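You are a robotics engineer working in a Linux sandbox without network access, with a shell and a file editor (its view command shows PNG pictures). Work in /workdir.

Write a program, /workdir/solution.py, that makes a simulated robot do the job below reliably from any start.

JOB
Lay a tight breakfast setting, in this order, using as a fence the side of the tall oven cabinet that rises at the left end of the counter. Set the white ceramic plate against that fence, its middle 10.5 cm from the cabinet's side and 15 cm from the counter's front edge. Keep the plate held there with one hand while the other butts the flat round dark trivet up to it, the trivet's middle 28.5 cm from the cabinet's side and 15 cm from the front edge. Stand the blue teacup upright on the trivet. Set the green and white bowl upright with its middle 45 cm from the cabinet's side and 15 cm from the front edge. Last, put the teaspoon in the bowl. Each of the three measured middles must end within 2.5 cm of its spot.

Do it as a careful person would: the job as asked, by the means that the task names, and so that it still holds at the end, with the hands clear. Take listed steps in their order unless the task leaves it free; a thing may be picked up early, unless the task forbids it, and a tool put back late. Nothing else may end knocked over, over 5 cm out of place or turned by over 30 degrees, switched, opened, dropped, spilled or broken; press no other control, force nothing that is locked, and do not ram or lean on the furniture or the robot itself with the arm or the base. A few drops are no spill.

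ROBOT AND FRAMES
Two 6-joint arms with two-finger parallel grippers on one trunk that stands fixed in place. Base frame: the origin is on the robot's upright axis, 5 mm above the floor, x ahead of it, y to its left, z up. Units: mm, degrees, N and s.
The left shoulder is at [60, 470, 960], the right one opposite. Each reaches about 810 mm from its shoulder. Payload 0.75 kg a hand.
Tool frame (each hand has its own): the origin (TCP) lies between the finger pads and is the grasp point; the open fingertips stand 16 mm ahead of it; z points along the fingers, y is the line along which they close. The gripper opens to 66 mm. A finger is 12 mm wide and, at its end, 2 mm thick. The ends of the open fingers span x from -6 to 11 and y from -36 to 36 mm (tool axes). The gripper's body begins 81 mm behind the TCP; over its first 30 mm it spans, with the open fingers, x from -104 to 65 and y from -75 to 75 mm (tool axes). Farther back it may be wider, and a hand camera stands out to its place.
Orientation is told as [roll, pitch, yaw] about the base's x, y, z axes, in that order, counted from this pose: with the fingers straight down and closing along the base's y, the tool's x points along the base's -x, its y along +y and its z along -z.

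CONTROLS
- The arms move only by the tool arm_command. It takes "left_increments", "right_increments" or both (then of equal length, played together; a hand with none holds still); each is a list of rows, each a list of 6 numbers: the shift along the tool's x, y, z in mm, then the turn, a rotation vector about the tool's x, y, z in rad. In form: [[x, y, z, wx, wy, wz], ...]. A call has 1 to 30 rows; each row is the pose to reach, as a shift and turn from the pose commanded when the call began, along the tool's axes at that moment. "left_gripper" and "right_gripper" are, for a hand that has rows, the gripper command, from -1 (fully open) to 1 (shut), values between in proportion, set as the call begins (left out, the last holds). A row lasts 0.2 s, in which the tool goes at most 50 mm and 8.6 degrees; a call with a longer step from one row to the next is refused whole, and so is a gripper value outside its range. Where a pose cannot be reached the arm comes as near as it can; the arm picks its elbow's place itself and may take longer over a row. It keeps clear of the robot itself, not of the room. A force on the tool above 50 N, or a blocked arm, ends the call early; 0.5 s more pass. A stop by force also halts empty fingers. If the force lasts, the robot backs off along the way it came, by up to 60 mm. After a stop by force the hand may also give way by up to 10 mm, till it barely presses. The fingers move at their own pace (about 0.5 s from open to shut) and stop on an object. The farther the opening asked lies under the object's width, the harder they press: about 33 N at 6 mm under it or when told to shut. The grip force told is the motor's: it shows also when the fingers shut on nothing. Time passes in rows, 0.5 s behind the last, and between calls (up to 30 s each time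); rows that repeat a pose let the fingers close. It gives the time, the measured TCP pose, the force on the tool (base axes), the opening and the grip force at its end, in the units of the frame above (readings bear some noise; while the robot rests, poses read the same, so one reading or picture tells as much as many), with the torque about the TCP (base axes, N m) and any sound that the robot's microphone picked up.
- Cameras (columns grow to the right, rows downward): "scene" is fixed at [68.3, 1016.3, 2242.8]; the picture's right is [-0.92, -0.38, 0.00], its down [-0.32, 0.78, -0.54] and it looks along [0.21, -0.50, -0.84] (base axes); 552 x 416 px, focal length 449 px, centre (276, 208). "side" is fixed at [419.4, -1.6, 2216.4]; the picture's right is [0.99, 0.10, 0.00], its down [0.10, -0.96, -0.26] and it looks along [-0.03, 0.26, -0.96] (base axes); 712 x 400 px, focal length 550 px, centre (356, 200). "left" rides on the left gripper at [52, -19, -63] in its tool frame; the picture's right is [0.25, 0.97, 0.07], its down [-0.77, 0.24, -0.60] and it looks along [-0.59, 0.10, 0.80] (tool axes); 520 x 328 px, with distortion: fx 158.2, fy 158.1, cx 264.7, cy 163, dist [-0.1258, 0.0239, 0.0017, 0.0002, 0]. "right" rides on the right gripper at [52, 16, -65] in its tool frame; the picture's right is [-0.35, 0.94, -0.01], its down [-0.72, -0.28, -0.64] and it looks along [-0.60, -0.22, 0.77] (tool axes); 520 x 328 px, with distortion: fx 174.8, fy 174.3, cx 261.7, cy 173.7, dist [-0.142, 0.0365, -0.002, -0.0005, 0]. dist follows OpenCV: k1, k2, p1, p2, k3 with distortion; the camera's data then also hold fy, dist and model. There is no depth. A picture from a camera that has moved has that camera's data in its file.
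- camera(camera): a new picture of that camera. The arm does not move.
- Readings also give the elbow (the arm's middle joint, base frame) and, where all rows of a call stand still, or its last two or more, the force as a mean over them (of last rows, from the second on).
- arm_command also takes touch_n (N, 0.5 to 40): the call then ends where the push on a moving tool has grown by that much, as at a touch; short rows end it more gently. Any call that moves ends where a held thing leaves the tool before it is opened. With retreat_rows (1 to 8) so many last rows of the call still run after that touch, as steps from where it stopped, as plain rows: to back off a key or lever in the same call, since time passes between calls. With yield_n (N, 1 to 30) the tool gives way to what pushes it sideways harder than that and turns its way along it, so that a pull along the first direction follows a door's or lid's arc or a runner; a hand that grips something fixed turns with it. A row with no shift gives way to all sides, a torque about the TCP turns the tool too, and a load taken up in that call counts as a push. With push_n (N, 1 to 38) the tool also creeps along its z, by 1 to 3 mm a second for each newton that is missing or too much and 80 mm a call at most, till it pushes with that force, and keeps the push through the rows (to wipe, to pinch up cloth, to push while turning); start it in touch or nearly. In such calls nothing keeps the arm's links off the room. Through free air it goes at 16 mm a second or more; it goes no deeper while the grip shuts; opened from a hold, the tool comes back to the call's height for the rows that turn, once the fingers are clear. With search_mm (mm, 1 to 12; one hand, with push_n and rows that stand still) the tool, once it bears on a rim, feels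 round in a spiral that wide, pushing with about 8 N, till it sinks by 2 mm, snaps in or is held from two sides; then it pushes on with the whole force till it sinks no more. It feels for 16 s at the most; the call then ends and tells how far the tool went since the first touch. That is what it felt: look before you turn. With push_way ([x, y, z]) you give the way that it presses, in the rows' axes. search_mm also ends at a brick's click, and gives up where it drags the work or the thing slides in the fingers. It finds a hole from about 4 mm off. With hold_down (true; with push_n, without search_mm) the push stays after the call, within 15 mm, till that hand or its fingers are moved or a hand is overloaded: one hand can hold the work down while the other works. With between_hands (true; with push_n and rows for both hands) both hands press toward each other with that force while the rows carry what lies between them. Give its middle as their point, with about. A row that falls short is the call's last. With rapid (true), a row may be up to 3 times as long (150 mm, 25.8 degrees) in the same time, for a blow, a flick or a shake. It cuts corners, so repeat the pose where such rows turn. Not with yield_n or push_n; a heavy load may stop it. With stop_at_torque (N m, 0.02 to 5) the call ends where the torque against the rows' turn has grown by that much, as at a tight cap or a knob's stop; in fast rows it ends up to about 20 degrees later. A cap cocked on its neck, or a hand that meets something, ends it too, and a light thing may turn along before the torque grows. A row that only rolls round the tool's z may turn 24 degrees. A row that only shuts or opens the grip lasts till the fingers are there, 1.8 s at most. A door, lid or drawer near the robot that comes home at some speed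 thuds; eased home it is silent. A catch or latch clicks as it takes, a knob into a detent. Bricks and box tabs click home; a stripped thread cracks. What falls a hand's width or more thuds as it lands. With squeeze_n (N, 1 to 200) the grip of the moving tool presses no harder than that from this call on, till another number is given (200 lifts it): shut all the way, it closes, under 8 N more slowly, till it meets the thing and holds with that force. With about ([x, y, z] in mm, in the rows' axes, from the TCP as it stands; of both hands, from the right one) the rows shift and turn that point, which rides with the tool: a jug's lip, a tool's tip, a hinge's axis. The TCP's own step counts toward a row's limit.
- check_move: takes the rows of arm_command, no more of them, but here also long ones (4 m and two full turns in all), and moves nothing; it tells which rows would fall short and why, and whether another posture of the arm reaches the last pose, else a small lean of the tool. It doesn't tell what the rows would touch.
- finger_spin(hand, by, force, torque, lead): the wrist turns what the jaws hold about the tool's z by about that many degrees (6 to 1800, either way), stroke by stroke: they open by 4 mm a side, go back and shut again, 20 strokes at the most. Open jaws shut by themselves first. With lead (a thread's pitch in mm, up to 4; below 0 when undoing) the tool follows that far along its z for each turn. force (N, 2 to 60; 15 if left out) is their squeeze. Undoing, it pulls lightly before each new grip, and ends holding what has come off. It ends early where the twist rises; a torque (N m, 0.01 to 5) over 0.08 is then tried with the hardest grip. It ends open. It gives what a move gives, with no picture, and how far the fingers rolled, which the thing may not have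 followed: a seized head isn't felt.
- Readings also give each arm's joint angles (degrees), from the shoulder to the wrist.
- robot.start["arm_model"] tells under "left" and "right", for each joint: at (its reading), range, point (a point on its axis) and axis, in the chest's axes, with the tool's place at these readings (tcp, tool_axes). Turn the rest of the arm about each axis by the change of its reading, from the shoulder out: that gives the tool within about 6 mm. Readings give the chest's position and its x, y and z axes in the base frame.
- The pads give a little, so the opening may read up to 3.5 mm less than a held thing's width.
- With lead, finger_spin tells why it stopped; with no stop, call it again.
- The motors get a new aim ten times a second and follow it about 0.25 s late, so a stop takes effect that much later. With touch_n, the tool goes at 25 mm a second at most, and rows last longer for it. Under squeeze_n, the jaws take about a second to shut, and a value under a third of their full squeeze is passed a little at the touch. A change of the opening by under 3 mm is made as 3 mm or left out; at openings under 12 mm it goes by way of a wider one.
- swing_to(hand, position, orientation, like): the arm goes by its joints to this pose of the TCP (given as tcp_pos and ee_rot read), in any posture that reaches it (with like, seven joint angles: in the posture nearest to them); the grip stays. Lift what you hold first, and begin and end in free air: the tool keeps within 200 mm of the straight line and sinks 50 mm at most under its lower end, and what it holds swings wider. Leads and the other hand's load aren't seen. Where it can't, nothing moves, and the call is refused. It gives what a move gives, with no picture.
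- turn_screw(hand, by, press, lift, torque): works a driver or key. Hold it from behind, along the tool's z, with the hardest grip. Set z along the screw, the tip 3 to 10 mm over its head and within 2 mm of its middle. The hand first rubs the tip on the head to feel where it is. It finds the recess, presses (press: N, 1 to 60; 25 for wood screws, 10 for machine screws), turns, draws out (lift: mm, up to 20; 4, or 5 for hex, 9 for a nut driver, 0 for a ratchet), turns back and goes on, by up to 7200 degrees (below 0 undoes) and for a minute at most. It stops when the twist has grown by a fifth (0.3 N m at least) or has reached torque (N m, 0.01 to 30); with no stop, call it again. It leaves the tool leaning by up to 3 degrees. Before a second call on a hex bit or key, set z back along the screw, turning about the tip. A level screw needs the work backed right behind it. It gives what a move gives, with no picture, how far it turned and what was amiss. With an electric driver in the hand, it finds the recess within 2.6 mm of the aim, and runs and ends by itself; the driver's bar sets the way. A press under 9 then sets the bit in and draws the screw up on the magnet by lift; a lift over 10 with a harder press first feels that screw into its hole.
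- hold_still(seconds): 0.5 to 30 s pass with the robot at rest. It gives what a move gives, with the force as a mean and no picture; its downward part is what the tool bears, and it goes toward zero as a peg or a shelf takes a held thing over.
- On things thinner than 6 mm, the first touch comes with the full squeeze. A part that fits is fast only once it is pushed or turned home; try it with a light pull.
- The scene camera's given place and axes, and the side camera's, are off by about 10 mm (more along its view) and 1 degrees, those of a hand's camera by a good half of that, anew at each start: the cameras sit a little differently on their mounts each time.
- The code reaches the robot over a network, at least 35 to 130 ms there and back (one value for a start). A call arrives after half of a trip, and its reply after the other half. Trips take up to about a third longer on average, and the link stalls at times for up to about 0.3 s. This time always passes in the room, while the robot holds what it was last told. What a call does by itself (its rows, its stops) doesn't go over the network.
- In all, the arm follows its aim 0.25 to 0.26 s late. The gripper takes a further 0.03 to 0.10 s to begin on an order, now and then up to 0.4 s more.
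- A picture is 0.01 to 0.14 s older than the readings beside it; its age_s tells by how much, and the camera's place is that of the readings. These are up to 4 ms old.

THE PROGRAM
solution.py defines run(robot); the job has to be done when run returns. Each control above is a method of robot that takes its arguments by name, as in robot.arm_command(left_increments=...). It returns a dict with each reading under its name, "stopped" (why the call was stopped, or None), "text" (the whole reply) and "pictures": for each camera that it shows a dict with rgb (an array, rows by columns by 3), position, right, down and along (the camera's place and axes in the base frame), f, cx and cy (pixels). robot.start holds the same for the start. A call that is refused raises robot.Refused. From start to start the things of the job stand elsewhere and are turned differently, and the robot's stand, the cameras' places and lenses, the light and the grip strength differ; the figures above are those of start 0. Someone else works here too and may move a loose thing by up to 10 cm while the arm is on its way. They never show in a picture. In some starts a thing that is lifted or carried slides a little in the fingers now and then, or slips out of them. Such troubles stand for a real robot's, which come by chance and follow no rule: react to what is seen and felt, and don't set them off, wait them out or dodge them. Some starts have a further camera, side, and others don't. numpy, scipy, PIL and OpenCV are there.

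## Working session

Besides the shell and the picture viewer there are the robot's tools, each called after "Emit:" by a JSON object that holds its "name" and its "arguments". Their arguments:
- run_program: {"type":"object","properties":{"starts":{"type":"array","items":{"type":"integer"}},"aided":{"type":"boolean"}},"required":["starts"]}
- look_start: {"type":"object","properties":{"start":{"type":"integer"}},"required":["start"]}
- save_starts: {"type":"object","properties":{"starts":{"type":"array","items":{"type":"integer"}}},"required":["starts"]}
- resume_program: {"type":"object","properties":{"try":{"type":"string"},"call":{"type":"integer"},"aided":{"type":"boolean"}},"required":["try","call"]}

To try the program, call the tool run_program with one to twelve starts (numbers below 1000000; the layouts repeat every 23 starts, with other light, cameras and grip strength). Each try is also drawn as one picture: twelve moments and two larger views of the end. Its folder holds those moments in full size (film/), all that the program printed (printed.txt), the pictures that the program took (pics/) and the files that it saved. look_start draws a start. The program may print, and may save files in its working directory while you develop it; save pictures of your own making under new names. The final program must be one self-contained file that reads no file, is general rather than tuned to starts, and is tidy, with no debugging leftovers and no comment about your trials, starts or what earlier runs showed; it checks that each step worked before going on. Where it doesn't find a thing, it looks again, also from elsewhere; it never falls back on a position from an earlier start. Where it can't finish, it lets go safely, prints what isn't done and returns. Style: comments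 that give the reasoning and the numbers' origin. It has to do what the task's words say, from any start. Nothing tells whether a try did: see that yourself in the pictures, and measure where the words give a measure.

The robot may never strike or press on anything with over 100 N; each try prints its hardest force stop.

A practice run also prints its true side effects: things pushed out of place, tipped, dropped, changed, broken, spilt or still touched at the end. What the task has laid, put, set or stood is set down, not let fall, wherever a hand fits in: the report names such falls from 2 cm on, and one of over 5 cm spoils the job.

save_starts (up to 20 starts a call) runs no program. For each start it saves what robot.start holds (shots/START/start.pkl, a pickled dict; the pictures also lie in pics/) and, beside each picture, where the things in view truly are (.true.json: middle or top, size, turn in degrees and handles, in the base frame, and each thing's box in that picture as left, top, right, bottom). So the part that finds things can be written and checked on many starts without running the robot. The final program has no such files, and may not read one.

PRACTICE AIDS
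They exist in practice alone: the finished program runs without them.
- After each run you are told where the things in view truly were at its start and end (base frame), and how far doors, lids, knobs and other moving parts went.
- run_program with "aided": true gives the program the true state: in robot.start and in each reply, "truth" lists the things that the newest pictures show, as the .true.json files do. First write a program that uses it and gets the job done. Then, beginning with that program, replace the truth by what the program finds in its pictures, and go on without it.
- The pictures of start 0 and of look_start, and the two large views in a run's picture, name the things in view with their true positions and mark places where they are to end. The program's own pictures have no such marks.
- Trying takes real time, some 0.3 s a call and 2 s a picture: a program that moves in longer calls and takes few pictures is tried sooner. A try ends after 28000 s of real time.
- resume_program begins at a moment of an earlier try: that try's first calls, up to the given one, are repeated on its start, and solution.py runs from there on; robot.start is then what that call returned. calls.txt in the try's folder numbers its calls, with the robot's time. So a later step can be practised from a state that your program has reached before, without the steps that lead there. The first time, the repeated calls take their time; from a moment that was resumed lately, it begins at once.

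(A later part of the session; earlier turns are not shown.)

```bash
cd /workdir/dev; cat p2_find.py p3_arm.py
```

```text
@dataclass
class Thing:
    """Something seen: the middle of its foot, its size, and where its handle points."""
    place: np.ndarray
    radius: float
    height: float
    score: float
    handle: np.ndarray = None

    def lies_like(self, other):
        turned = self.height < 30 and self.handle is not None and self.handle @ other.handle < 0.97
        return apart(self.place, other.place) < 14 and not turned


@dataclass
class Counter:
    """The corner of the front edge and the fence, and the ways to the right and to the back."""
    corner: np.ndarray
    right: np.ndarray
    back: np.ndarray

    def at(self, from_fence, from_edge, height=0.0):
        return self.corner + from_fence * self.right + from_edge * self.back + height * UP

    def measure(self, points):
        return (points - self.corner) @ np.column_stack([self.right, self.back, UP])


def correlate(image, kernel):
    return cv2.filter2D(np.ascontiguousarray(image, np.float32), -1, kernel.astype(np.float32))


def offsets(reach, cell):
    """A kernel's cells as complex numbers x + iy, in mm from its middle."""
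    line = cell * np.arange(-int(reach / cell), int(reach / cell) + 1)
    return line[:, None] + 1j * line


def mean_over(image, mask):
    return correlate(image, mask / mask.sum())


def slope_of(image):
    return (cv2.Sobel(image, -1, 0, 1) + 1j * cv2.Sobel(image, -1, 1, 0)) / 8


def edges(view, grid, z):
    """A view laid on the height z: its edges, its log colours and where it shows anything.

    An edge is its slope squared as a complex number, so dark-to-light and light-to-dark count
    alike. Its strength levels off at about 1 % a cell, as white rims on the counter are faint.
    """
    colours, seen = view.colours(grid.points(z))
    colours = blur(colours, 0.9)
    square = (slope_of(colours) ** 2).mean(2)
    seen = cv2.erode(seen.astype(np.float32), disc(3))
    return square / (np.abs(square) + 0.012 ** 2) * seen, colours - view.white, seen


def darkness(colours):
    """0 for the counter and the crockery, 1 for the trivet and the robot."""
    return np.clip((-0.55 - colours.max(-1)) / 0.35, 0, 1)


def blueness(colours):
    """0 for all that is grey, teal or black, 1 for the cup's glaze."""
    tint = np.minimum(colours[..., 2] - colours[..., 1], 0.7 * (colours[..., 2] - colours[..., 0]))
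    return np.clip((tint - 0.2) / 0.15, 0, 1) * (colours[..., 2] > -1.1)


def find_line(slopes, shown, near, normal, span, length, yaws):
    """The first long, straight rise in brightness along normal: a point on it and its own normal.

    Lines farther out are drawers, floor tiles or panels.
    """
    distances, along = np.arange(*span, 1.0), np.arange(*length, 3.0)
    normals = [turn(UP, yaw) @ normal for yaw in np.arange(-yaws, yaws + 0.1, 0.25)]
    scores = []
    for n in normals:
        points = near + distances[:, None, None] * n + along[:, None] * np.cross(n, UP)
        rise = (AHEAD.sample(slopes, points) * complex(n[0], -n[1])).real
        scores.append(rise.mean(1) / (AHEAD.sample(shown, points).mean(1) + 0.5))
    scores = scores - ndimage.grey_opening(scores, (1, 15)).clip(0) / 2  # shadows set in more gently
    row = np.max(scores, axis=1).argmax()
    profile = scores[row]
    peaks = (profile == ndimage.maximum_filter1d(profile, 13)) & (profile > max(0.15, 0.6 * profile.max()))
    DEBUG.setdefault('line', []).append((profile[peaks.argmax()], profile[:max(1,peaks.argmax()-12)].max(), profile.max()))
    return (near + distances[peaks.argmax()] * normals[row], normals[row]) if peaks.any() else None


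def find_counter(views, z, trivet):
    """The front edge is where its light chamfer begins; the fence where the top turns dark."""
    slopes, shown = np.zeros(AHEAD.shape, complex), np.zeros(AHEAD.shape)
    for view in views:
        colours, seen = view.colours(AHEAD.points(z))
        seen = cv2.erode(seen * (1 - darkness(blur(colours, 2) - view.white)), disc(2))
        slope = slope_of(blur(colours.mean(2), 0.9))
        slopes += seen * slope / np.hypot(np.abs(slope), 0.04)
        shown += seen

    def lines(outer, play):
        edge = find_line(slopes, shown, *outer, (-26, 4), (-250, 450), play) or (outer[0] - 7 * outer[1], outer[1])
        return edge, find_line(-slopes, shown, edge[0], np.cross(edge[1], UP), (200, 750), (0, 330), play)

    # The light band's outer end shows best, but with the front face it lies up to 15 mm too far out.
    outer = find_line(-slopes, shown, np.r_[trivet[:2], z], heading(180), (0, 260), (-250, 450), 14)
    edge, fence = lines(outer, 2) if outer else (None, None)
    if fence is None:
        return None
    # Any one of the three lines may be a degree off: seek the two again in the middle one's direction.
    back = heading(np.median([azimuth(-outer[1]), azimuth(-edge[1]), azimuth(fence[1]) - 90]))
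    edge, fence = lines((edge[0] - 9 * back, -back), 0)
    return fence and Counter(fence[0], np.cross(back, UP), back)


# Rim radius and height. Bowls come in several sizes, about 0.91 times as high as their radius.
RIMS = {"plate": [(r, 20.0) for r in (95.0, 97.0, 99.0, 101.0, 103.0)],
        "trivet": [(r, 9.0) for r in (72.0, 75.0, 78.0)],
        "cup": [(r, 62.0 * r / 42) for r in (40.0, 42.0, 44.0)],
        "bowl": [(r, 0.91 * r) for r in np.arange(65.0, 84, 2)],
        "jar": [(0.265 * height, height) for height in np.arange(113.0, 141, 3)]}


def looks_like(name, colours, seen, radius, cell):
    """From 0 to 1: whether the colours in and round a rim of this radius suit the thing."""
    away = np.abs(offsets(radius + 32, cell))
    inside, around = away < radius - 8, (away > radius + 2) & (away < radius + 32)
    if name == "trivet":
        dark = mean_over(darkness(colours) * seen, inside) / (mean_over(seen, inside) + 0.02)
        return np.clip((dark - 0.2) / 0.4, 0, 1)  # the cup may cover a third of it
    if name == "jar":  # the honey jar's lid is golden
        return mean_over(np.clip((colours[..., 0] - colours[..., 2] - 0.25) / 0.2, 0, 1) * seen, inside)
    plain = 1 - mean_over(np.clip(np.ptp(colours, axis=2) / 0.2 - 1.5, 0, 1) * seen, inside)
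    if name == "cup":
        light = 1 - mean_over(darkness(colours) * seen, inside) ** 2
        return plain * light * np.clip(0.4 + mean_over(blueness(colours) * seen, around) / 0.03, 0, 1)
    return plain


def find_round(name, views, z, grid, allowed):
    """The best fitting rim of this kind of thing, standing on the height z, in all views at once."""
    best = None
    for radius, height in RIMS[name]:
        spokes = offsets(radius + 6, grid.cell)
        ring = np.exp(-0.5 * ((np.abs(spokes) - radius) / 1.6) ** 2)
        kernel = ring / ring.sum() * np.exp(2j * np.angle(spokes))
        fit, shown = 0.0, 0.35  # a glimpse of a third of a rim shall count as half a find
        for view in views:
            field, colours, seen = edges(view, grid, z + height)
            if name != "trivet":
                seen = seen * (1 - cv2.erode(darkness(colours), disc(2)))
            rim = correlate(field.real * seen, kernel.real) + correlate(field.imag * seen, kernel.imag)
            fit = fit + rim * looks_like(name, colours, seen, radius, grid.cell)
            shown = shown + mean_over(seen, ring)
        score, place = grid.peak(allowed * fit / shown)
        DEBUG[name] = fit / shown if best is None else np.maximum(DEBUG[name], fit / shown)
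        if best is None or score > best.score:
            best = Thing(np.r_[place, z], radius, height, score)
    return best


def passing(view, points, middle):
    """How far from middle the sight lines to these points cross its height."""
    eye = view.pose[:3, 3]
    return np.linalg.norm(eye - middle + (points - eye) * (middle[2] - eye[2]) / (points[..., 2:] - eye[2]), axis=-1)


def past_thing(view, points, thing, foot, margin):
    """Where the sight lines miss a thing that narrows downward to this share of its rim."""
    return np.all([passing(view, points, thing.place + share * thing.height * UP)
                   > thing.radius * (foot + (1 - foot) * share) + margin for share in np.linspace(0, 1, 7)], axis=0)


def past_robot(view, colours):
    """Where a view laid on a 2 mm grid doesn't show the robot: black, and wider than the spoon's head."""
    dark = cv2.morphologyEx((darkness(colours - view.white) > 0.5).astype(np.uint8), cv2.MORPH_OPEN, disc(2))
    if not view.on_hand:
        dark = cv2.morphologyEx(dark, cv2.MORPH_CLOSE, disc(4))  # the hand's housing has slots
    robot = ndimage.binary_dilation(cv2.erode(dark, disc(8)), iterations=30, mask=dark)
    return ~ndimage.binary_dilation(robot, disc(2))


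def find_handle(views, cup):
    """Where the cup's handle points: the side on which there is blue beside the cup's outline."""
    ways = np.array([heading(a) for a in range(0, 360, 5)])
    loop = np.array([(50, 52), (58, 52), (65, 46), (66, 38), (62, 28), (54, 21)])  # radius, height
    points = cup.place + ways[:, None] * loop[:, :1] + loop[:, 1:] * UP
    votes = np.zeros(len(ways))
    for view in views:
        colours, seen = view.colours(points)
        colours -= view.white
        blue = blueness(colours)
        seen &= past_thing(view, points, cup, foot=0.75, margin=4)
        votes += (seen * (blue - 0.4 * (1 - blue) * (1 - darkness(colours)))).sum(1)
    return ways[ndimage.gaussian_filter1d(votes, 1.5, mode="wrap").argmax()]


def fine_detail(view, points):
    """Signs of polished steel on a 2 mm grid: where the view shows anything, glitter, and thin lines.

    Taking off a 30 mm median removes shadows and the outlines of larger things.
    """
    colours, seen = view.colours(points)
    grey = blur(colours.mean(2), 0.6)
    coarse = cv2.medianBlur(np.clip(grey * 80 - 195, 0, 255).astype(np.uint8), 15) / np.float32(80)
    slope = slope_of(grey - coarse)
    glitter = np.clip((np.abs(slope) - 0.05) / 0.1, 0, 1)  # harsher than all but a few of the counter's specks
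    return seen & past_robot(view, colours), glitter, slope ** 2 / (np.abs(slope) ** 2 + 0.015 ** 2)


def spoon_in_bowl(view, bowl):
    """Whether the bowl's smooth inside shows the spoon's glitter."""
    grid = Grid.around(bowl.place, 130, 2.0)
    points = grid.points(bowl.place[2] + 25)
    seen, glitter, _ = fine_detail(view, points)
    seen = ndimage.binary_erosion(seen, disc(4))
    seen &= passing(view, points, bowl.place + bowl.height * UP) < bowl.radius - 14
    return (seen * glitter).sum() * grid.cell ** 2 > 450  # square mm: half the head; the glaze's glints are less


def find_spoon(views, z, grid, allowed, others, expected):
    """The spoon: a glittering oval head with thin lines running on from it, clear of the other things."""
    points, sums = grid.points(z + 6), 0.0
    for view in views:
        seen, glitter, lines = fine_detail(view, points)
        for name, thing in others.items():
            seen &= past_thing(view, points, thing, foot=0.5 if name == "bowl" else 1, margin=12)
        sums = sums + seen * np.array([seen, glitter, lines])
    shown = sums[0].real + 0.3
    hidden, glitter, lines = 0.3 / shown, sums[1].real / shown, sums[2] / shown

    def rate(length, yaw):
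        cells = offsets(length / 2 + 20, grid.cell) * np.exp(-1j * np.radians(yaw)) * 140 / length
        along, across = cells.real, np.abs(cells.imag)  # for a 140 mm spoon, whose head is 44 by 29 mm
        oval, stem = np.hypot((along + 48) / 22, across / 14.5), (along > -20) & (along < 68)
        head = mean_over(glitter, oval < 1) - mean_over(glitter, (oval > 1.3) & (oval < 1.8))
        head += 0.3 * mean_over(hidden, oval < 1) ** 2  # a hidden head speaks neither for nor against
        lengthwise = -(lines * np.exp(-2j * np.radians(yaw))).real
        handle, flanks = (mean_over(lengthwise, stem & band) for band in (across < 6.5, np.abs(across - 18) < 4))
        fit = 2 / (1 / head.clip(1e-3) + 1 / (1.5 * (handle - flanks.clip(0))).clip(1e-3))
        if expected and expected.radius and expected.handle @ heading(yaw) > 0.98:  # less proof will do just as it last lay
            fit *= np.clip(2 - grid.distances(expected.place) / 25, 1, 1.4)
        score, place = grid.peak(allowed * fit)
        return Thing(np.r_[place, z], length / 2, 14.0, score, heading(yaw))

    rough = max((rate(140, yaw) for yaw in range(0, 360, 6)), key=lambda spoon: spoon.score)
    return max((rate(length, azimuth(rough.handle) + yaw) for length in (130, 140, 150) for yaw in (-2, 0, 2)),
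               key=lambda spoon: spoon.score)
UPPER_ARM, FOREARM, HAND = 305.9, 300.0, 199.8  # link lengths, from the arm's model
WIDE_OPEN = 66.0
# When an arm that is straighter than this (degrees of elbow bend; empty and with a load) is drawn in,
# the robot can take its joints' friction for a push of 50 N, and stops.
EASY_BEND, LOADED_BEND = 34, 50


def attitude(toward, tilt, roll=0.0):
    """Tool axes with the fingers leaning by tilt toward an azimuth, and rolled about themselves."""
    return Rotation.from_euler("ZYZ", [toward, -tilt, roll], degrees=True).as_matrix() @ FINGERS_DOWN


def backed_off(tool, by):
    return shifted(tool, -by * tool[:3, 2])


class Arm:
    """One arm. Goals are true poses over the counter; readings are off from them by self.error."""

    def __init__(self, robot, name):
        self.robot, self.name = robot, name
        self.side = 1 if name == "left" else -1
        self.shoulder = np.array([60.0, 470.0 * self.side, 960.0])
        self.error = np.zeros(6)
        self.mount_error = None
        self.sag = np.zeros(3)  # what waist, shoulder and elbow are found to lag beyond the usual
        self.empty_sag = None  # while the fingers are shut: the same, before they took up their load
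        self.stops, self.slipped = 0, False
        self.take(robot.start)
        self.aim = self.read  # the commanded pose, from which a call's rows are counted

    def take(self, reply):
        axes = Rotation.from_euler("xyz", reply[self.name + "_ee_rot"], degrees=True).as_matrix()
        self.read = pose(reply[self.name + "_tcp_pos"], axes @ FINGERS_DOWN)
        self.opening = reply[self.name + "_opening"]

    @property
    def tool(self):
        return nudged(self.read, self.error)

    @property
    def pinching(self):
        return 0.8 < self.opening < 20  # rims and the spoon's handle are 2 to 8 mm thick

    def joints(self, read):
        """Waist, upper arm (from upright) and elbow bend in degrees; a bend of 0 is out of reach."""
        wrist = backed_off(read, HAND)[:3, 3] - self.shoulder
        far = np.linalg.norm(wrist)
        at_shoulder = np.arccos(np.clip((UPPER_ARM ** 2 + far ** 2 - FOREARM ** 2) / (2 * UPPER_ARM * far), -1, 1))
        bend = np.arccos(np.clip((far ** 2 - UPPER_ARM ** 2 - FOREARM ** 2) / (2 * UPPER_ARM * FOREARM), -1, 1))
        return np.degrees([np.arctan2(wrist[1], wrist[0]), np.arccos(wrist[2] / far) - at_shoulder, bend])

    def forearm(self, joints):
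        """The forearm's pose: its origin is the elbow, and its z runs to the wrist."""
        waist, upper, bend = joints
        above, below = Rotation.from_euler("ZY", [[waist, upper], [waist, upper + bend]], degrees=True).as_matrix()
        return pose(self.shoulder + UPPER_ARM * above[:, 2], below)

    def split(self, read):
        """A pose as position, lean and yaw, the yaw within the half turn that the wrist has each way."""
        axis = np.cross(-UP, read[:3, 2])
        lean = axis / max(np.linalg.norm(axis), 1e-9) * np.arccos(np.clip(-read[2, 2], -1, 1))
        yaw = azimuth(-Rotation.from_rotvec(-lean).apply(read[:3, 0]))
        waist = self.joints(read)[0]
        return np.r_[read[:3, 3], np.degrees(lean), waist + (yaw - waist + 180) % 360 - 180]

    def path(self, begin, end, pace):
        """Poses along a straight line, easing in and out, at most pace mm and 6.5 degrees apart."""
        begin = self.split(begin)
        change = self.split(end) - begin
        count = int(1.5 * max(np.linalg.norm(change[:3]) / pace, np.linalg.norm(change[3:]) / 6.5)) + 3
        shares = np.arange(1, count + 1) / count
        for share in shares * shares * (3 - 2 * shares):
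            step = begin + share * change
            yield share, nudged(pose(step[:3], attitude(step[6], 0)), np.r_[0, 0, 0, step[3:6]])

    def swung(self, read, by):
        """Where the tool gets from this pose if waist, shoulder and elbow turn by so much."""
        joints = self.joints(read)
        return self.forearm(joints + by) @ np.linalg.inv(self.forearm(joints)) @ read

    def lag(self, joints):
        """Degrees that these joints stay behind their aim: one part always, one against their motion.

        Both grow with the arm's weight on the shoulder; the figures are fitted to moves in free air.
        """
        load = 0.5 * np.sin(np.radians(joints[1])) + 0.35 * np.sin(np.radians(joints[1] + joints[2]))
        return self.sag + [0, 0.55 - 2.3 * load, 0], np.array([0.15, 0.52 + load, 0.4])

    def leading(self, read, drag):
        """The aim that the arm follows to this pose; drag is each joint's friction, from -1 to 1."""
        sag, friction = self.lag(self.joints(read))
        return self.swung(read, sag + drag * friction)

    def stroke(self, goal, pace, start=None):
        """Move straight to the goal, aiming ahead by the joints' lag; gives their drag at the end.

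        A hand that presses on something gives its last goal as start, so that the push stays on.
        """
        begin = self.read if start is None else nudged(start, -self.error)
        joints = self.joints(begin)
        sag, friction = self.lag(joints)
        drag = np.clip((self.joints(self.aim) - joints - sag) / friction, -1, 1)
        excess, aims = difference(self.aim, self.leading(begin, drag)), []
        steps = list(self.path(begin, nudged(goal, -self.error), pace))
        # The friction is taken up two rows early, or the elbow starts before the shoulder and the hand hops.
        for (share, step), (_, coming) in zip([(0, begin)] * 2 + steps, steps + steps[-1:] * 2):
            before, joints = joints, self.joints(coming)
            drag = np.clip(drag + np.clip(8 * (joints - before), -0.9, 0.9) / friction, -1, 1)
            aims.append(nudged(self.leading(step, drag), (1 - share) * excess))
        for first in range(0, len(aims), 30):
            self.command(aims[first:first + 30])
        return drag

    def move(self, goal, pace=32.0):
        """A stroke through free air, which shows how far each joint really sags."""
        drag = self.stroke(goal, pace)
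        miss = self.joints(nudged(goal, -self.error)) - self.joints(self.read)
        if np.abs(miss).max() > 5:  # no load does that: the robot has set its aim anew
            self.aim = self.leading(self.read, drag)
        else:
            self.sag = self.sag + 0.6 * miss

    def settle(self, goal, pace=32.0):
        for _ in range(5):
            self.move(goal, pace)
            if np.linalg.norm(difference(goal, self.tool)[:3]) < 3:
                break

    def press(self, goal, pace, deeper=6):
        """A stroke that may meet resistance: what the soft joints leave undone is asked for once more."""
        self.stroke(goal, pace)
        missing = difference(goal, self.tool)[:3]
        if np.linalg.norm(missing) > 4:
            self.stroke(shifted(goal, missing.clip([-10, -10, -deeper], 10)), 4, goal)

    def lower(self, goal):
        """Set a load down, in steps, for the arm sags differently on the way down."""
        for height in (16, 6):
            self.move(shifted(goal, height * UP), 12)
        self.press(shifted(goal, -3 * UP), 9)

    def reaches(self, tool, bend):
        return self.joints(nudged(tool, -self.error))[2] > bend

    def eased(self, tool, bend=EASY_BEND, lean=1.0):
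        """The pose drawn in, and leaned outward by lean degrees a mm, until the elbow has this bend."""
        out = unit(flat(tool[:3, 3] - self.shoulder))
        for _ in range(60):
            if not self.reaches(tool, bend):
                tool = nudged(tool, np.r_[-out, lean * np.cross(out, UP)])
        return tool

    def grip(self, opening, squeeze=200):
        if self.empty_sag is not None:
            self.sag = self.empty_sag
        self.empty_sag, self.slipped = None if opening else self.sag, False
        self.command([self.aim], squeeze_n=squeeze, **{self.name + "_gripper": 1 - 2 * opening / WIDE_OPEN})

    def command(self, aims, **options):
        steps = [np.linalg.inv(self.aim) @ aim for aim in aims]
        rows = [np.round(np.r_[step[:3, 3], Rotation.from_matrix(step[:3, :3]).as_rotvec()], 5).tolist()
                for step in steps]
        reply = self.robot.arm_command(**{self.name + "_increments": rows}, **options)
        self.take(reply)
        self.aim = self.read if reply["stopped"] else aims[-1]
        if reply["stopped"]:
            problem = f"the {self.name} arm was {reply['stopped'].split(';')[0]}"
            # An arm that keeps meeting things has a wrong idea of the room; a slip doesn't count.
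            self.slipped = "held thing" in problem
            self.stops += not self.slipped
            raise (Setback if self.stops < 4 else Trouble)(problem)
```

```bash
cd /workdir/dev; cat p4_plan.py p5_scene.py
```

```text
# The hand as balls (tool x, y, z and radius): palm, finger rail, the bulky housing, camera, wrist.
HAND_BALLS = np.array([[0, 0, -115, 38], [0, 52, -102, 26], [0, -52, -102, 26], [-55, 0, -108, 30],
                       [-92, 0, -105, 30], [42, 0, -80, 23], [0, 0, -160, 38], [0, 0, -200, 45]], float)
TALLEST = 230.0  # the tallest of the other things on the counter, a canister
TRAVEL = 165.0  # the TCP's height on the way: over boxes and jars, the wrist under the wall cabinets


def finger_balls(opening):
    return np.array([[3, side * (opening / 2 + out), z, radius] for side in (1, -1)
                     for out, z, radius in ((1, 10, 4), (6, -12, 10), (12, -42, 17))], float)


class Planner:
    """Chooses among ways to do a thing by reach, joint limits and room round the hand."""

    def __init__(self, scene, name=None):
        self.counter, self.things, self.misses = scene.counter, scene.things, scene.misses
        self.room, self.name = scene.room(), name
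        self.balls = np.vstack([finger_balls(OPENINGS.get(name, WIDE_OPEN)), HAND_BALLS])
        self.holding = [arm for arm in scene.arms if arm.pinching]  # an idle hand is parked out of the way

    def has_room(self, place):
        """Whether the thing could stand there, all on the counter and clear of the others."""
        radius = self.things[self.name].radius
        gaps = [apart(place, thing.place) - thing.radius for name, thing in self.things.items() if name != self.name]
        return min(*gaps, AHEAD.sample(self.room, [place])[0], self.counter.measure(place)[1] + 20) > radius + 20

    def free_places(self):
        return filter(self.has_room, (self.counter.at(u, v) for u in range(420, 760, 40) for v in (100, 150)))

    def cost(self, arm, tool, moved=False):
        """How awkward a pose is; infinite if it can't be reached or would hit something."""
        read = nudged(tool, -arm.error)
        joints = arm.joints(read)
        if joints[2] > 155 or not arm.reaches(shifted(tool, 12 * UP), bend=12):
            return np.inf
        forearm = arm.forearm(joints)
        twist, pitch, roll = Rotation.from_matrix(forearm[:3, :3].T @ read[:3, :3]).as_euler("ZYZ", degrees=True)
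        if abs(twist) > 120 or pitch > 120 or abs(roll) > 160:
            return np.inf
        strain = np.maximum([1.5 * (36 - joints[2]), 20 - pitch, abs(roll) / 4 - 25], 0).sum() + abs(roll) / 30

        points = np.vstack([apply(tool, self.balls[:, :3]), apply(forearm, np.arange(0, FOREARM, 50)[:, None] * UP)])
        radii = np.r_[self.balls[:, 3], np.full(len(points) - len(self.balls), 40.0)]
        u, v, h = self.counter.measure(points).T
        gaps = [2 * (np.hypot(np.minimum(v, 0), np.maximum(h, 0)) - radii)[6:],  # heights are well known
                np.hypot(np.maximum(u, 0), np.minimum(v + 25, 0)) - radii]  # dials stand out from the oven
        for other in self.holding:
            for back in (0, 45, 90) if other is not arm else ():  # also on the way in and out
                distances = cdist(points - back * tool[:3, 2], apply(other.tool, HAND_BALLS[:, :3]))
                gaps.append((distances - HAND_BALLS[:, 3]).min(1) - radii)
        for name, thing in self.things.items():
            beside = np.linalg.norm((points - thing.place)[:, :2], axis=1) - thing.radius
            gap = np.hypot(np.maximum(beside, 0), np.maximum(points[:, 2] - thing.place[2] - thing.height, 0)) - radii
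            if not (moved and name == self.name):
                gaps.append(gap[6:])
            if name not in (self.name, "spoon") and (name, self.name) != ("bowl", "spoon"):
                gaps.append(3 * gap[:6])  # the fingers are placed more exactly than the rest
        gap = np.concatenate(gaps).min()
        if gap < 0:
            return np.inf
        doubtful = (np.maximum(AHEAD.sample(self.room, points), h - TALLEST) - radii).min()
        strain += 25 * sum(np.linalg.norm(difference(tool, miss)) < 12 for miss in self.misses)
        return strain + 2 * max(20 - gap, 0) + 0.7 * max(20 - doubtful, 0)

    def choose(self, arms, starts, ends):
        """The best (arm, start, end), or None.

        starts lists (dislike, pose) for taking hold, and ends(pose) does the same for letting go.
        """
        rated = [(dislike + self.cost(arm, start), arm, start) for dislike, start in starts for arm in arms]
        # A hand that is already turned for one way shall not change to another for a trifle.
        rated = [(cost + min(np.linalg.norm(difference(start, arm.tool)[3:]), 60) / 6, arm, start)
                 for cost, arm, start in rated if cost < np.inf]
        least, best = np.inf, None
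        for cost, arm, start in sorted(rated, key=lambda option: option[0]):
            if cost >= least:
                break
            for dislike, end in ends(start):
                if cost + dislike < least:
                    total = cost + dislike + self.cost(arm, end, moved=True)
                    if total < least:
                        least, best = total, (arm, start, end)
        DEBUG['cost'] = least
        return best


# Scores under which a find is more likely some other thing's edge.
SURE = {"plate": 0.45, "trivet": 0.42, "cup": 0.3, "bowl": 0.45, "spoon": 0.45, "jar": 0.3}


class Scene:
    """What the robot knows of the counter and the things on it, and its ways of looking."""

    def __init__(self, robot, arms):
        self.robot, self.arms = robot, arms
        self.fixed = [name for name in ("side", "scene") if name in robot.start["pictures"]]
        self.map = SpeckleMap(900.0)  # a worktop's usual height, until the pictures tell better
        self.located, self.waiting = [], []  # the survey's views that are in the map, and that are not yet
        self.open_views = {arm.name: [] for arm in arms}
        self.counter, self.things = None, {}
        self.hunches = {}  # how each thing was last seen, or else most likely glimpsed
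        self.glimpses = []  # the finds of the present search that were too weak to trust
        self.misses = []  # tool poses in which taking hold went wrong
        self.vacated = np.zeros(AHEAD.shape, bool)

    def fixed_views(self):
        return [View(name, self.robot.camera(camera=name)["pictures"][name]) for name in self.fixed]

    def hand_view(self, arm):
        arm.take(self.robot.hold_still(seconds=0.5))  # the picture lags the readings
        picture = self.robot.camera(camera=arm.name)["pictures"][arm.name]
        view = View(arm.name, picture, arm.read, shut=arm.opening < 1)
        if arm.mount_error is None and arm.opening > WIDE_OPEN - 1:
            self.open_views[arm.name].append(view)
            arm.mount_error = mount_error(self.open_views[arm.name])
        if arm.mount_error is not None:
            view.mount = shifted(view.mount, arm.mount_error)
        view.correct(arm.error)
        return view

    def park(self, arm):
        """Hold the hand before the chest, clear of the counter and looking across it."""
        self.travel(arm, pose([175, 250 * arm.side, 1150], attitude(-55 * arm.side, 0)))

    def travel(self, arm, goal):
        """Go up, across and down, unless the goal is close by."""
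        change = difference(goal, arm.tool)
        if np.linalg.norm(change[:2]) > 45 or np.linalg.norm(change[3:]) > 25:
            for tool in (arm.tool, goal):
                rise = self.map.z + TRAVEL - tool[2, 3]
                if rise > 10:
                    arm.move(arm.eased(shifted(tool, rise * UP)))
        if np.linalg.norm(change) > 12:
            arm.move(goal)

    def get_ready(self, arm):
        """From a start that may be low or beside the cabinet: back first, then up and across."""
        x, y, z = arm.read[:3, 3]
        out = y * arm.side
        if out > 330:
            if z < 1000:
                arm.move(pose([min(x, 185), y, 1000], arm.read[:3, :3]))
            x = 150 if out > 560 else 190
            arm.move(pose([x, y, max(z, 1000)], arm.read[:3, :3]))
            inward = attitude(-80 * arm.side, 0)  # turns the bulky housing away from the cabinet
            arm.move(pose([x, y, 1130], inward))
            if out > 500:
                arm.move(pose([175, arm.shoulder[1], 1130], inward))
        self.park(arm)
        arm.grip(WIDE_OPEN)

    def rough_trivet(self):
        """A first idea of where the work is: the place of the trivet on which the views agree most."""
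        spots = [spot_trivet(view, self.map.z) for view in self.fixed_views()]
        for ahead, inward, toward in ((0, 0, 55), (40, 70, 15), (40, 70, -25)):
            for arm in self.arms:
                arm.move(pose([175 + ahead, (250 - inward) * arm.side, 1150], attitude(-toward * arm.side, ahead / 3)))
                spots.append(spot_trivet(self.hand_view(arm), self.map.z))
                self.park(arm)
            groups = [[(score, other) for score, other in spots if score > 0.7 and np.linalg.norm(other - place) < 90]
                      for _, place in spots]
            best = max(groups, key=lambda group: sum(score - 0.65 for score, _ in group))
            if len(best) > 1 or best and best[0][0] > 0.93:
                return np.mean([place for _, place in best], axis=0)
        raise Trouble("the trivet is nowhere to be seen")

    def survey_from(self, arm, place, yaw):
        """Add a picture from over this place to the map; False if the arm can't get there."""
        toward = azimuth(place - arm.shoulder)

        def over(tilt):
            return pose(np.r_[place[:2], self.map.z + 180], attitude(toward, tilt, yaw - toward))

        tilts = [tilt for tilt in range(0, 35, 5) if arm.reaches(over(tilt), bend=30)]
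        if not tilts:
            return False
        for more in (18, 32, 9, 42, 25, 0):  # over something dark the fingertips don't show: vary what is behind them
            if arm.mount_error is None:
                arm.move(over(tilts[0] + more))
                self.hand_view(arm)
        if arm.mount_error is None:
            raise Trouble(f"the {arm.name} hand's fingertips can't be made out in its pictures")
        arm.move(over(tilts[0]))
        self.include(self.hand_view(arm))
        return True

    def include(self, view):
        """Add this view and any waiting ones to the map, the best match first: a poor one would bend it."""
        if not self.located:
            self.map.add(view)
            self.located.append(view)
            return
        self.waiting.append(view)
        while self.waiting:
            for view in self.waiting:
                view.correct(np.zeros(6))
            counts = [self.map.locate(view) for view in self.waiting]
            if max(counts) < 40:
                break
            self.located.append(self.waiting.pop(np.argmax(counts)))
            self.map.adjust(self.located)

    def survey(self):
        """Map the counter, find its front edge and the fence, and see where everything is."""
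        left, right = self.arms
        for arm in self.arms:
            self.get_ready(arm)
        trivet, self.waiting = self.rough_trivet(), self.fixed_views()
        for arm in (right, left):  # each view overlaps those before it
            if self.survey_from(arm, trivet + [-40, -130, 0], 0):
                self.survey_from(arm, trivet + [-70, -250, 0], 0)
                break
        self.park(right)
        for leftward in (20, 120):
            self.survey_from(left, trivet + [-60, leftward, 0], 0)
        for leftward, yaw in ((215, 45), (260, 20), (290, 60)):  # turned to the cabinet, but well short of it
            self.survey_from(left, trivet + [-45, leftward, 0], yaw)
            self.counter = find_counter(self.located, self.map.z, trivet)
            if self.counter and sum(view.name == left.name for view in self.located) > 1:
                break
        if self.counter is None:
            raise Trouble("the counter's front edge and the cabinet's side can't be made out")
        for view in self.located:
            self.map.confirm(view)
            for arm in self.arms:
                if arm.name == view.name:
                    arm.error = view.error
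        for name in ("trivet", "plate", "bowl", "cup", "jar", "spoon"):
            self.find(name, self.located)

    def look(self, arm):
        """New pictures from this hand and the fixed cameras; they also tell where the hand truly is."""
        view = self.hand_view(arm)
        view.doubt /= 2  # the error of the arm's last view is a good guess
        if self.map.locate(view):
            arm.error = view.error
            self.map.confirm(view)
            self.map.add(view)
        views = [view]
        for view in self.fixed_views():
            for earlier in self.located:
                if earlier.name == view.name:
                    view.correct(earlier.error)
                    view.white = earlier.white
                    views.append(view)
        return views

    def on_counter(self, point):
        return np.r_[point[:2], self.map.z]

    def room(self):
        """For each cell of AHEAD, how far it is from where some other thing may stand.

        That is wherever a jar would fit and no bare counter was seen.
        """
        unknown = ~(self.map.bare | self.vacated) & (self.counter.measure(AHEAD.points(0.0))[..., 1] > 20)
        unknown = cv2.morphologyEx(unknown.astype(np.uint8), cv2.MORPH_OPEN, disc(30 / AHEAD.cell))
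        outside, inside = (ndimage.distance_transform_edt(side, AHEAD.cell) for side in (1 - unknown, unknown))
        return outside - inside - 15  # specks beside a thing make so much of its foot look bare

    def find(self, name, views, near=None):
        """Seek a thing round a place and at its height, or all over the counter, and remember it."""
        if near is None:
            corners = np.array([self.counter.at(u, v) for u in (-20, 950) for v in (-40, 500)])
            grid, z = Grid(corners.min(0), corners.max(0), 2.0), self.map.z
            u, v, _ = np.moveaxis(self.counter.measure(grid.points(z)), 2, 0)
            allowed = 1.0 * ((u > 40) & (v > 10) & (v < 450))
            # To the distant cameras alone, even the robot's elbow can pass for the trivet.
            allowed *= np.any([view.on_hand & view.project(grid.points(z))[1] for view in views], axis=0)
        else:
            grid, z = Grid.around(near, 250, 2.0), near[2]
            allowed = 1.0 * (grid.distances(near) < 130)
        others = {other: thing for other, thing in self.things.items() if other != name}
        for other, thing in others.items():
            if {other, name} <= {"plate", "trivet", "bowl"}:
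                allowed *= grid.distances(thing.place) > 60
        bowl = self.things.get("bowl")
        if name != "spoon":
            if near is not None:  # less proof will do just where it should be
                allowed *= np.clip(2 - grid.distances(near) / 40, 1, 1.5)
            thing = find_round(name, views, z, grid, allowed)
        elif bowl and (near is None or apart(near, bowl.place) < 100) and any(spoon_in_bowl(v, bowl) for v in views):
            thing = Thing(bowl.place, 0.0, 0.0, 1.0)
        else:
            allowed *= AHEAD.sample(self.room(), grid.points(z)) > -30  # print on a box can look like a spoon
            thing = find_spoon(views, self.map.z, grid, allowed, others, self.hunches.get(name))
        DEBUG['found'] = thing
        if thing.score < SURE[name]:
            self.glimpses.append(thing)
            return None
        if name == "cup":
            thing.handle = find_handle(views, thing)
        self.things[name] = self.hunches[name] = thing
        self.vacated |= AHEAD.distances(thing.place) < thing.radius * (name != "spoon")
        return thing

    def recheck(self, name, views, slack=10):
        """Like find, for a thing at rest: a few mm of difference are the measuring's, not a move."""
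        before = self.things[name]
        thing = views and self.find(name, views, before.place)
        if thing and apart(thing.place, before.place) < slack:
            thing = self.things[name] = before
        return thing

    def bring(self, arm, goal, arms):
        """Bring one of these arms to the goal, once the other is out of its way."""
        for other in arms:
            if other is not arm:
                self.park(other)
        self.travel(arm, goal)

    def look_at(self, place, arms):
        """Look at a place from above with whichever of these hands gets there best."""
        toward = [azimuth(place - arm.shoulder) for arm in arms]
        axes = [(tilt / 5 + abs(roll) / 10, attitude(a, tilt, roll))
                for a in toward for tilt in range(0, 55, 10) for roll in (0, 35, -35)]
        options = [(dislike, pose(place + a[:, 2] * TRAVEL / a[2, 2], a)) for dislike, a in axes]
        choice = Planner(self).choose(arms, options, lambda tool: [(0, tool)])
        if choice is None:
            return []
        self.bring(*choice[:2], arms)
        return self.look(choice[0])

    def seek(self, name, near, arms, views=None):
        """Find a thing that should be near a place; if it isn't there, look all along the counter."""
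        self.things.pop(name, None)
        self.glimpses.clear()
        places = [self.counter.at(u, v) for u in (250, 450, 650, 800) for v in (130, 300)]
        if near is not None:
            thing = views and self.find(name, views, near)
            if thing:
                return thing
            places = [near] + sorted(places, key=lambda place: apart(place, near))
        for place in places:
            views = self.look_at(self.on_counter(place), arms)
            thing = views and (place is near and self.find(name, views, near) or self.find(name, views))
            if thing:
                return thing
        self.hunches[name] = max(self.glimpses, key=lambda thing: thing.score, default=None)
        raise Setback(f"the {name} is nowhere to be seen")
```

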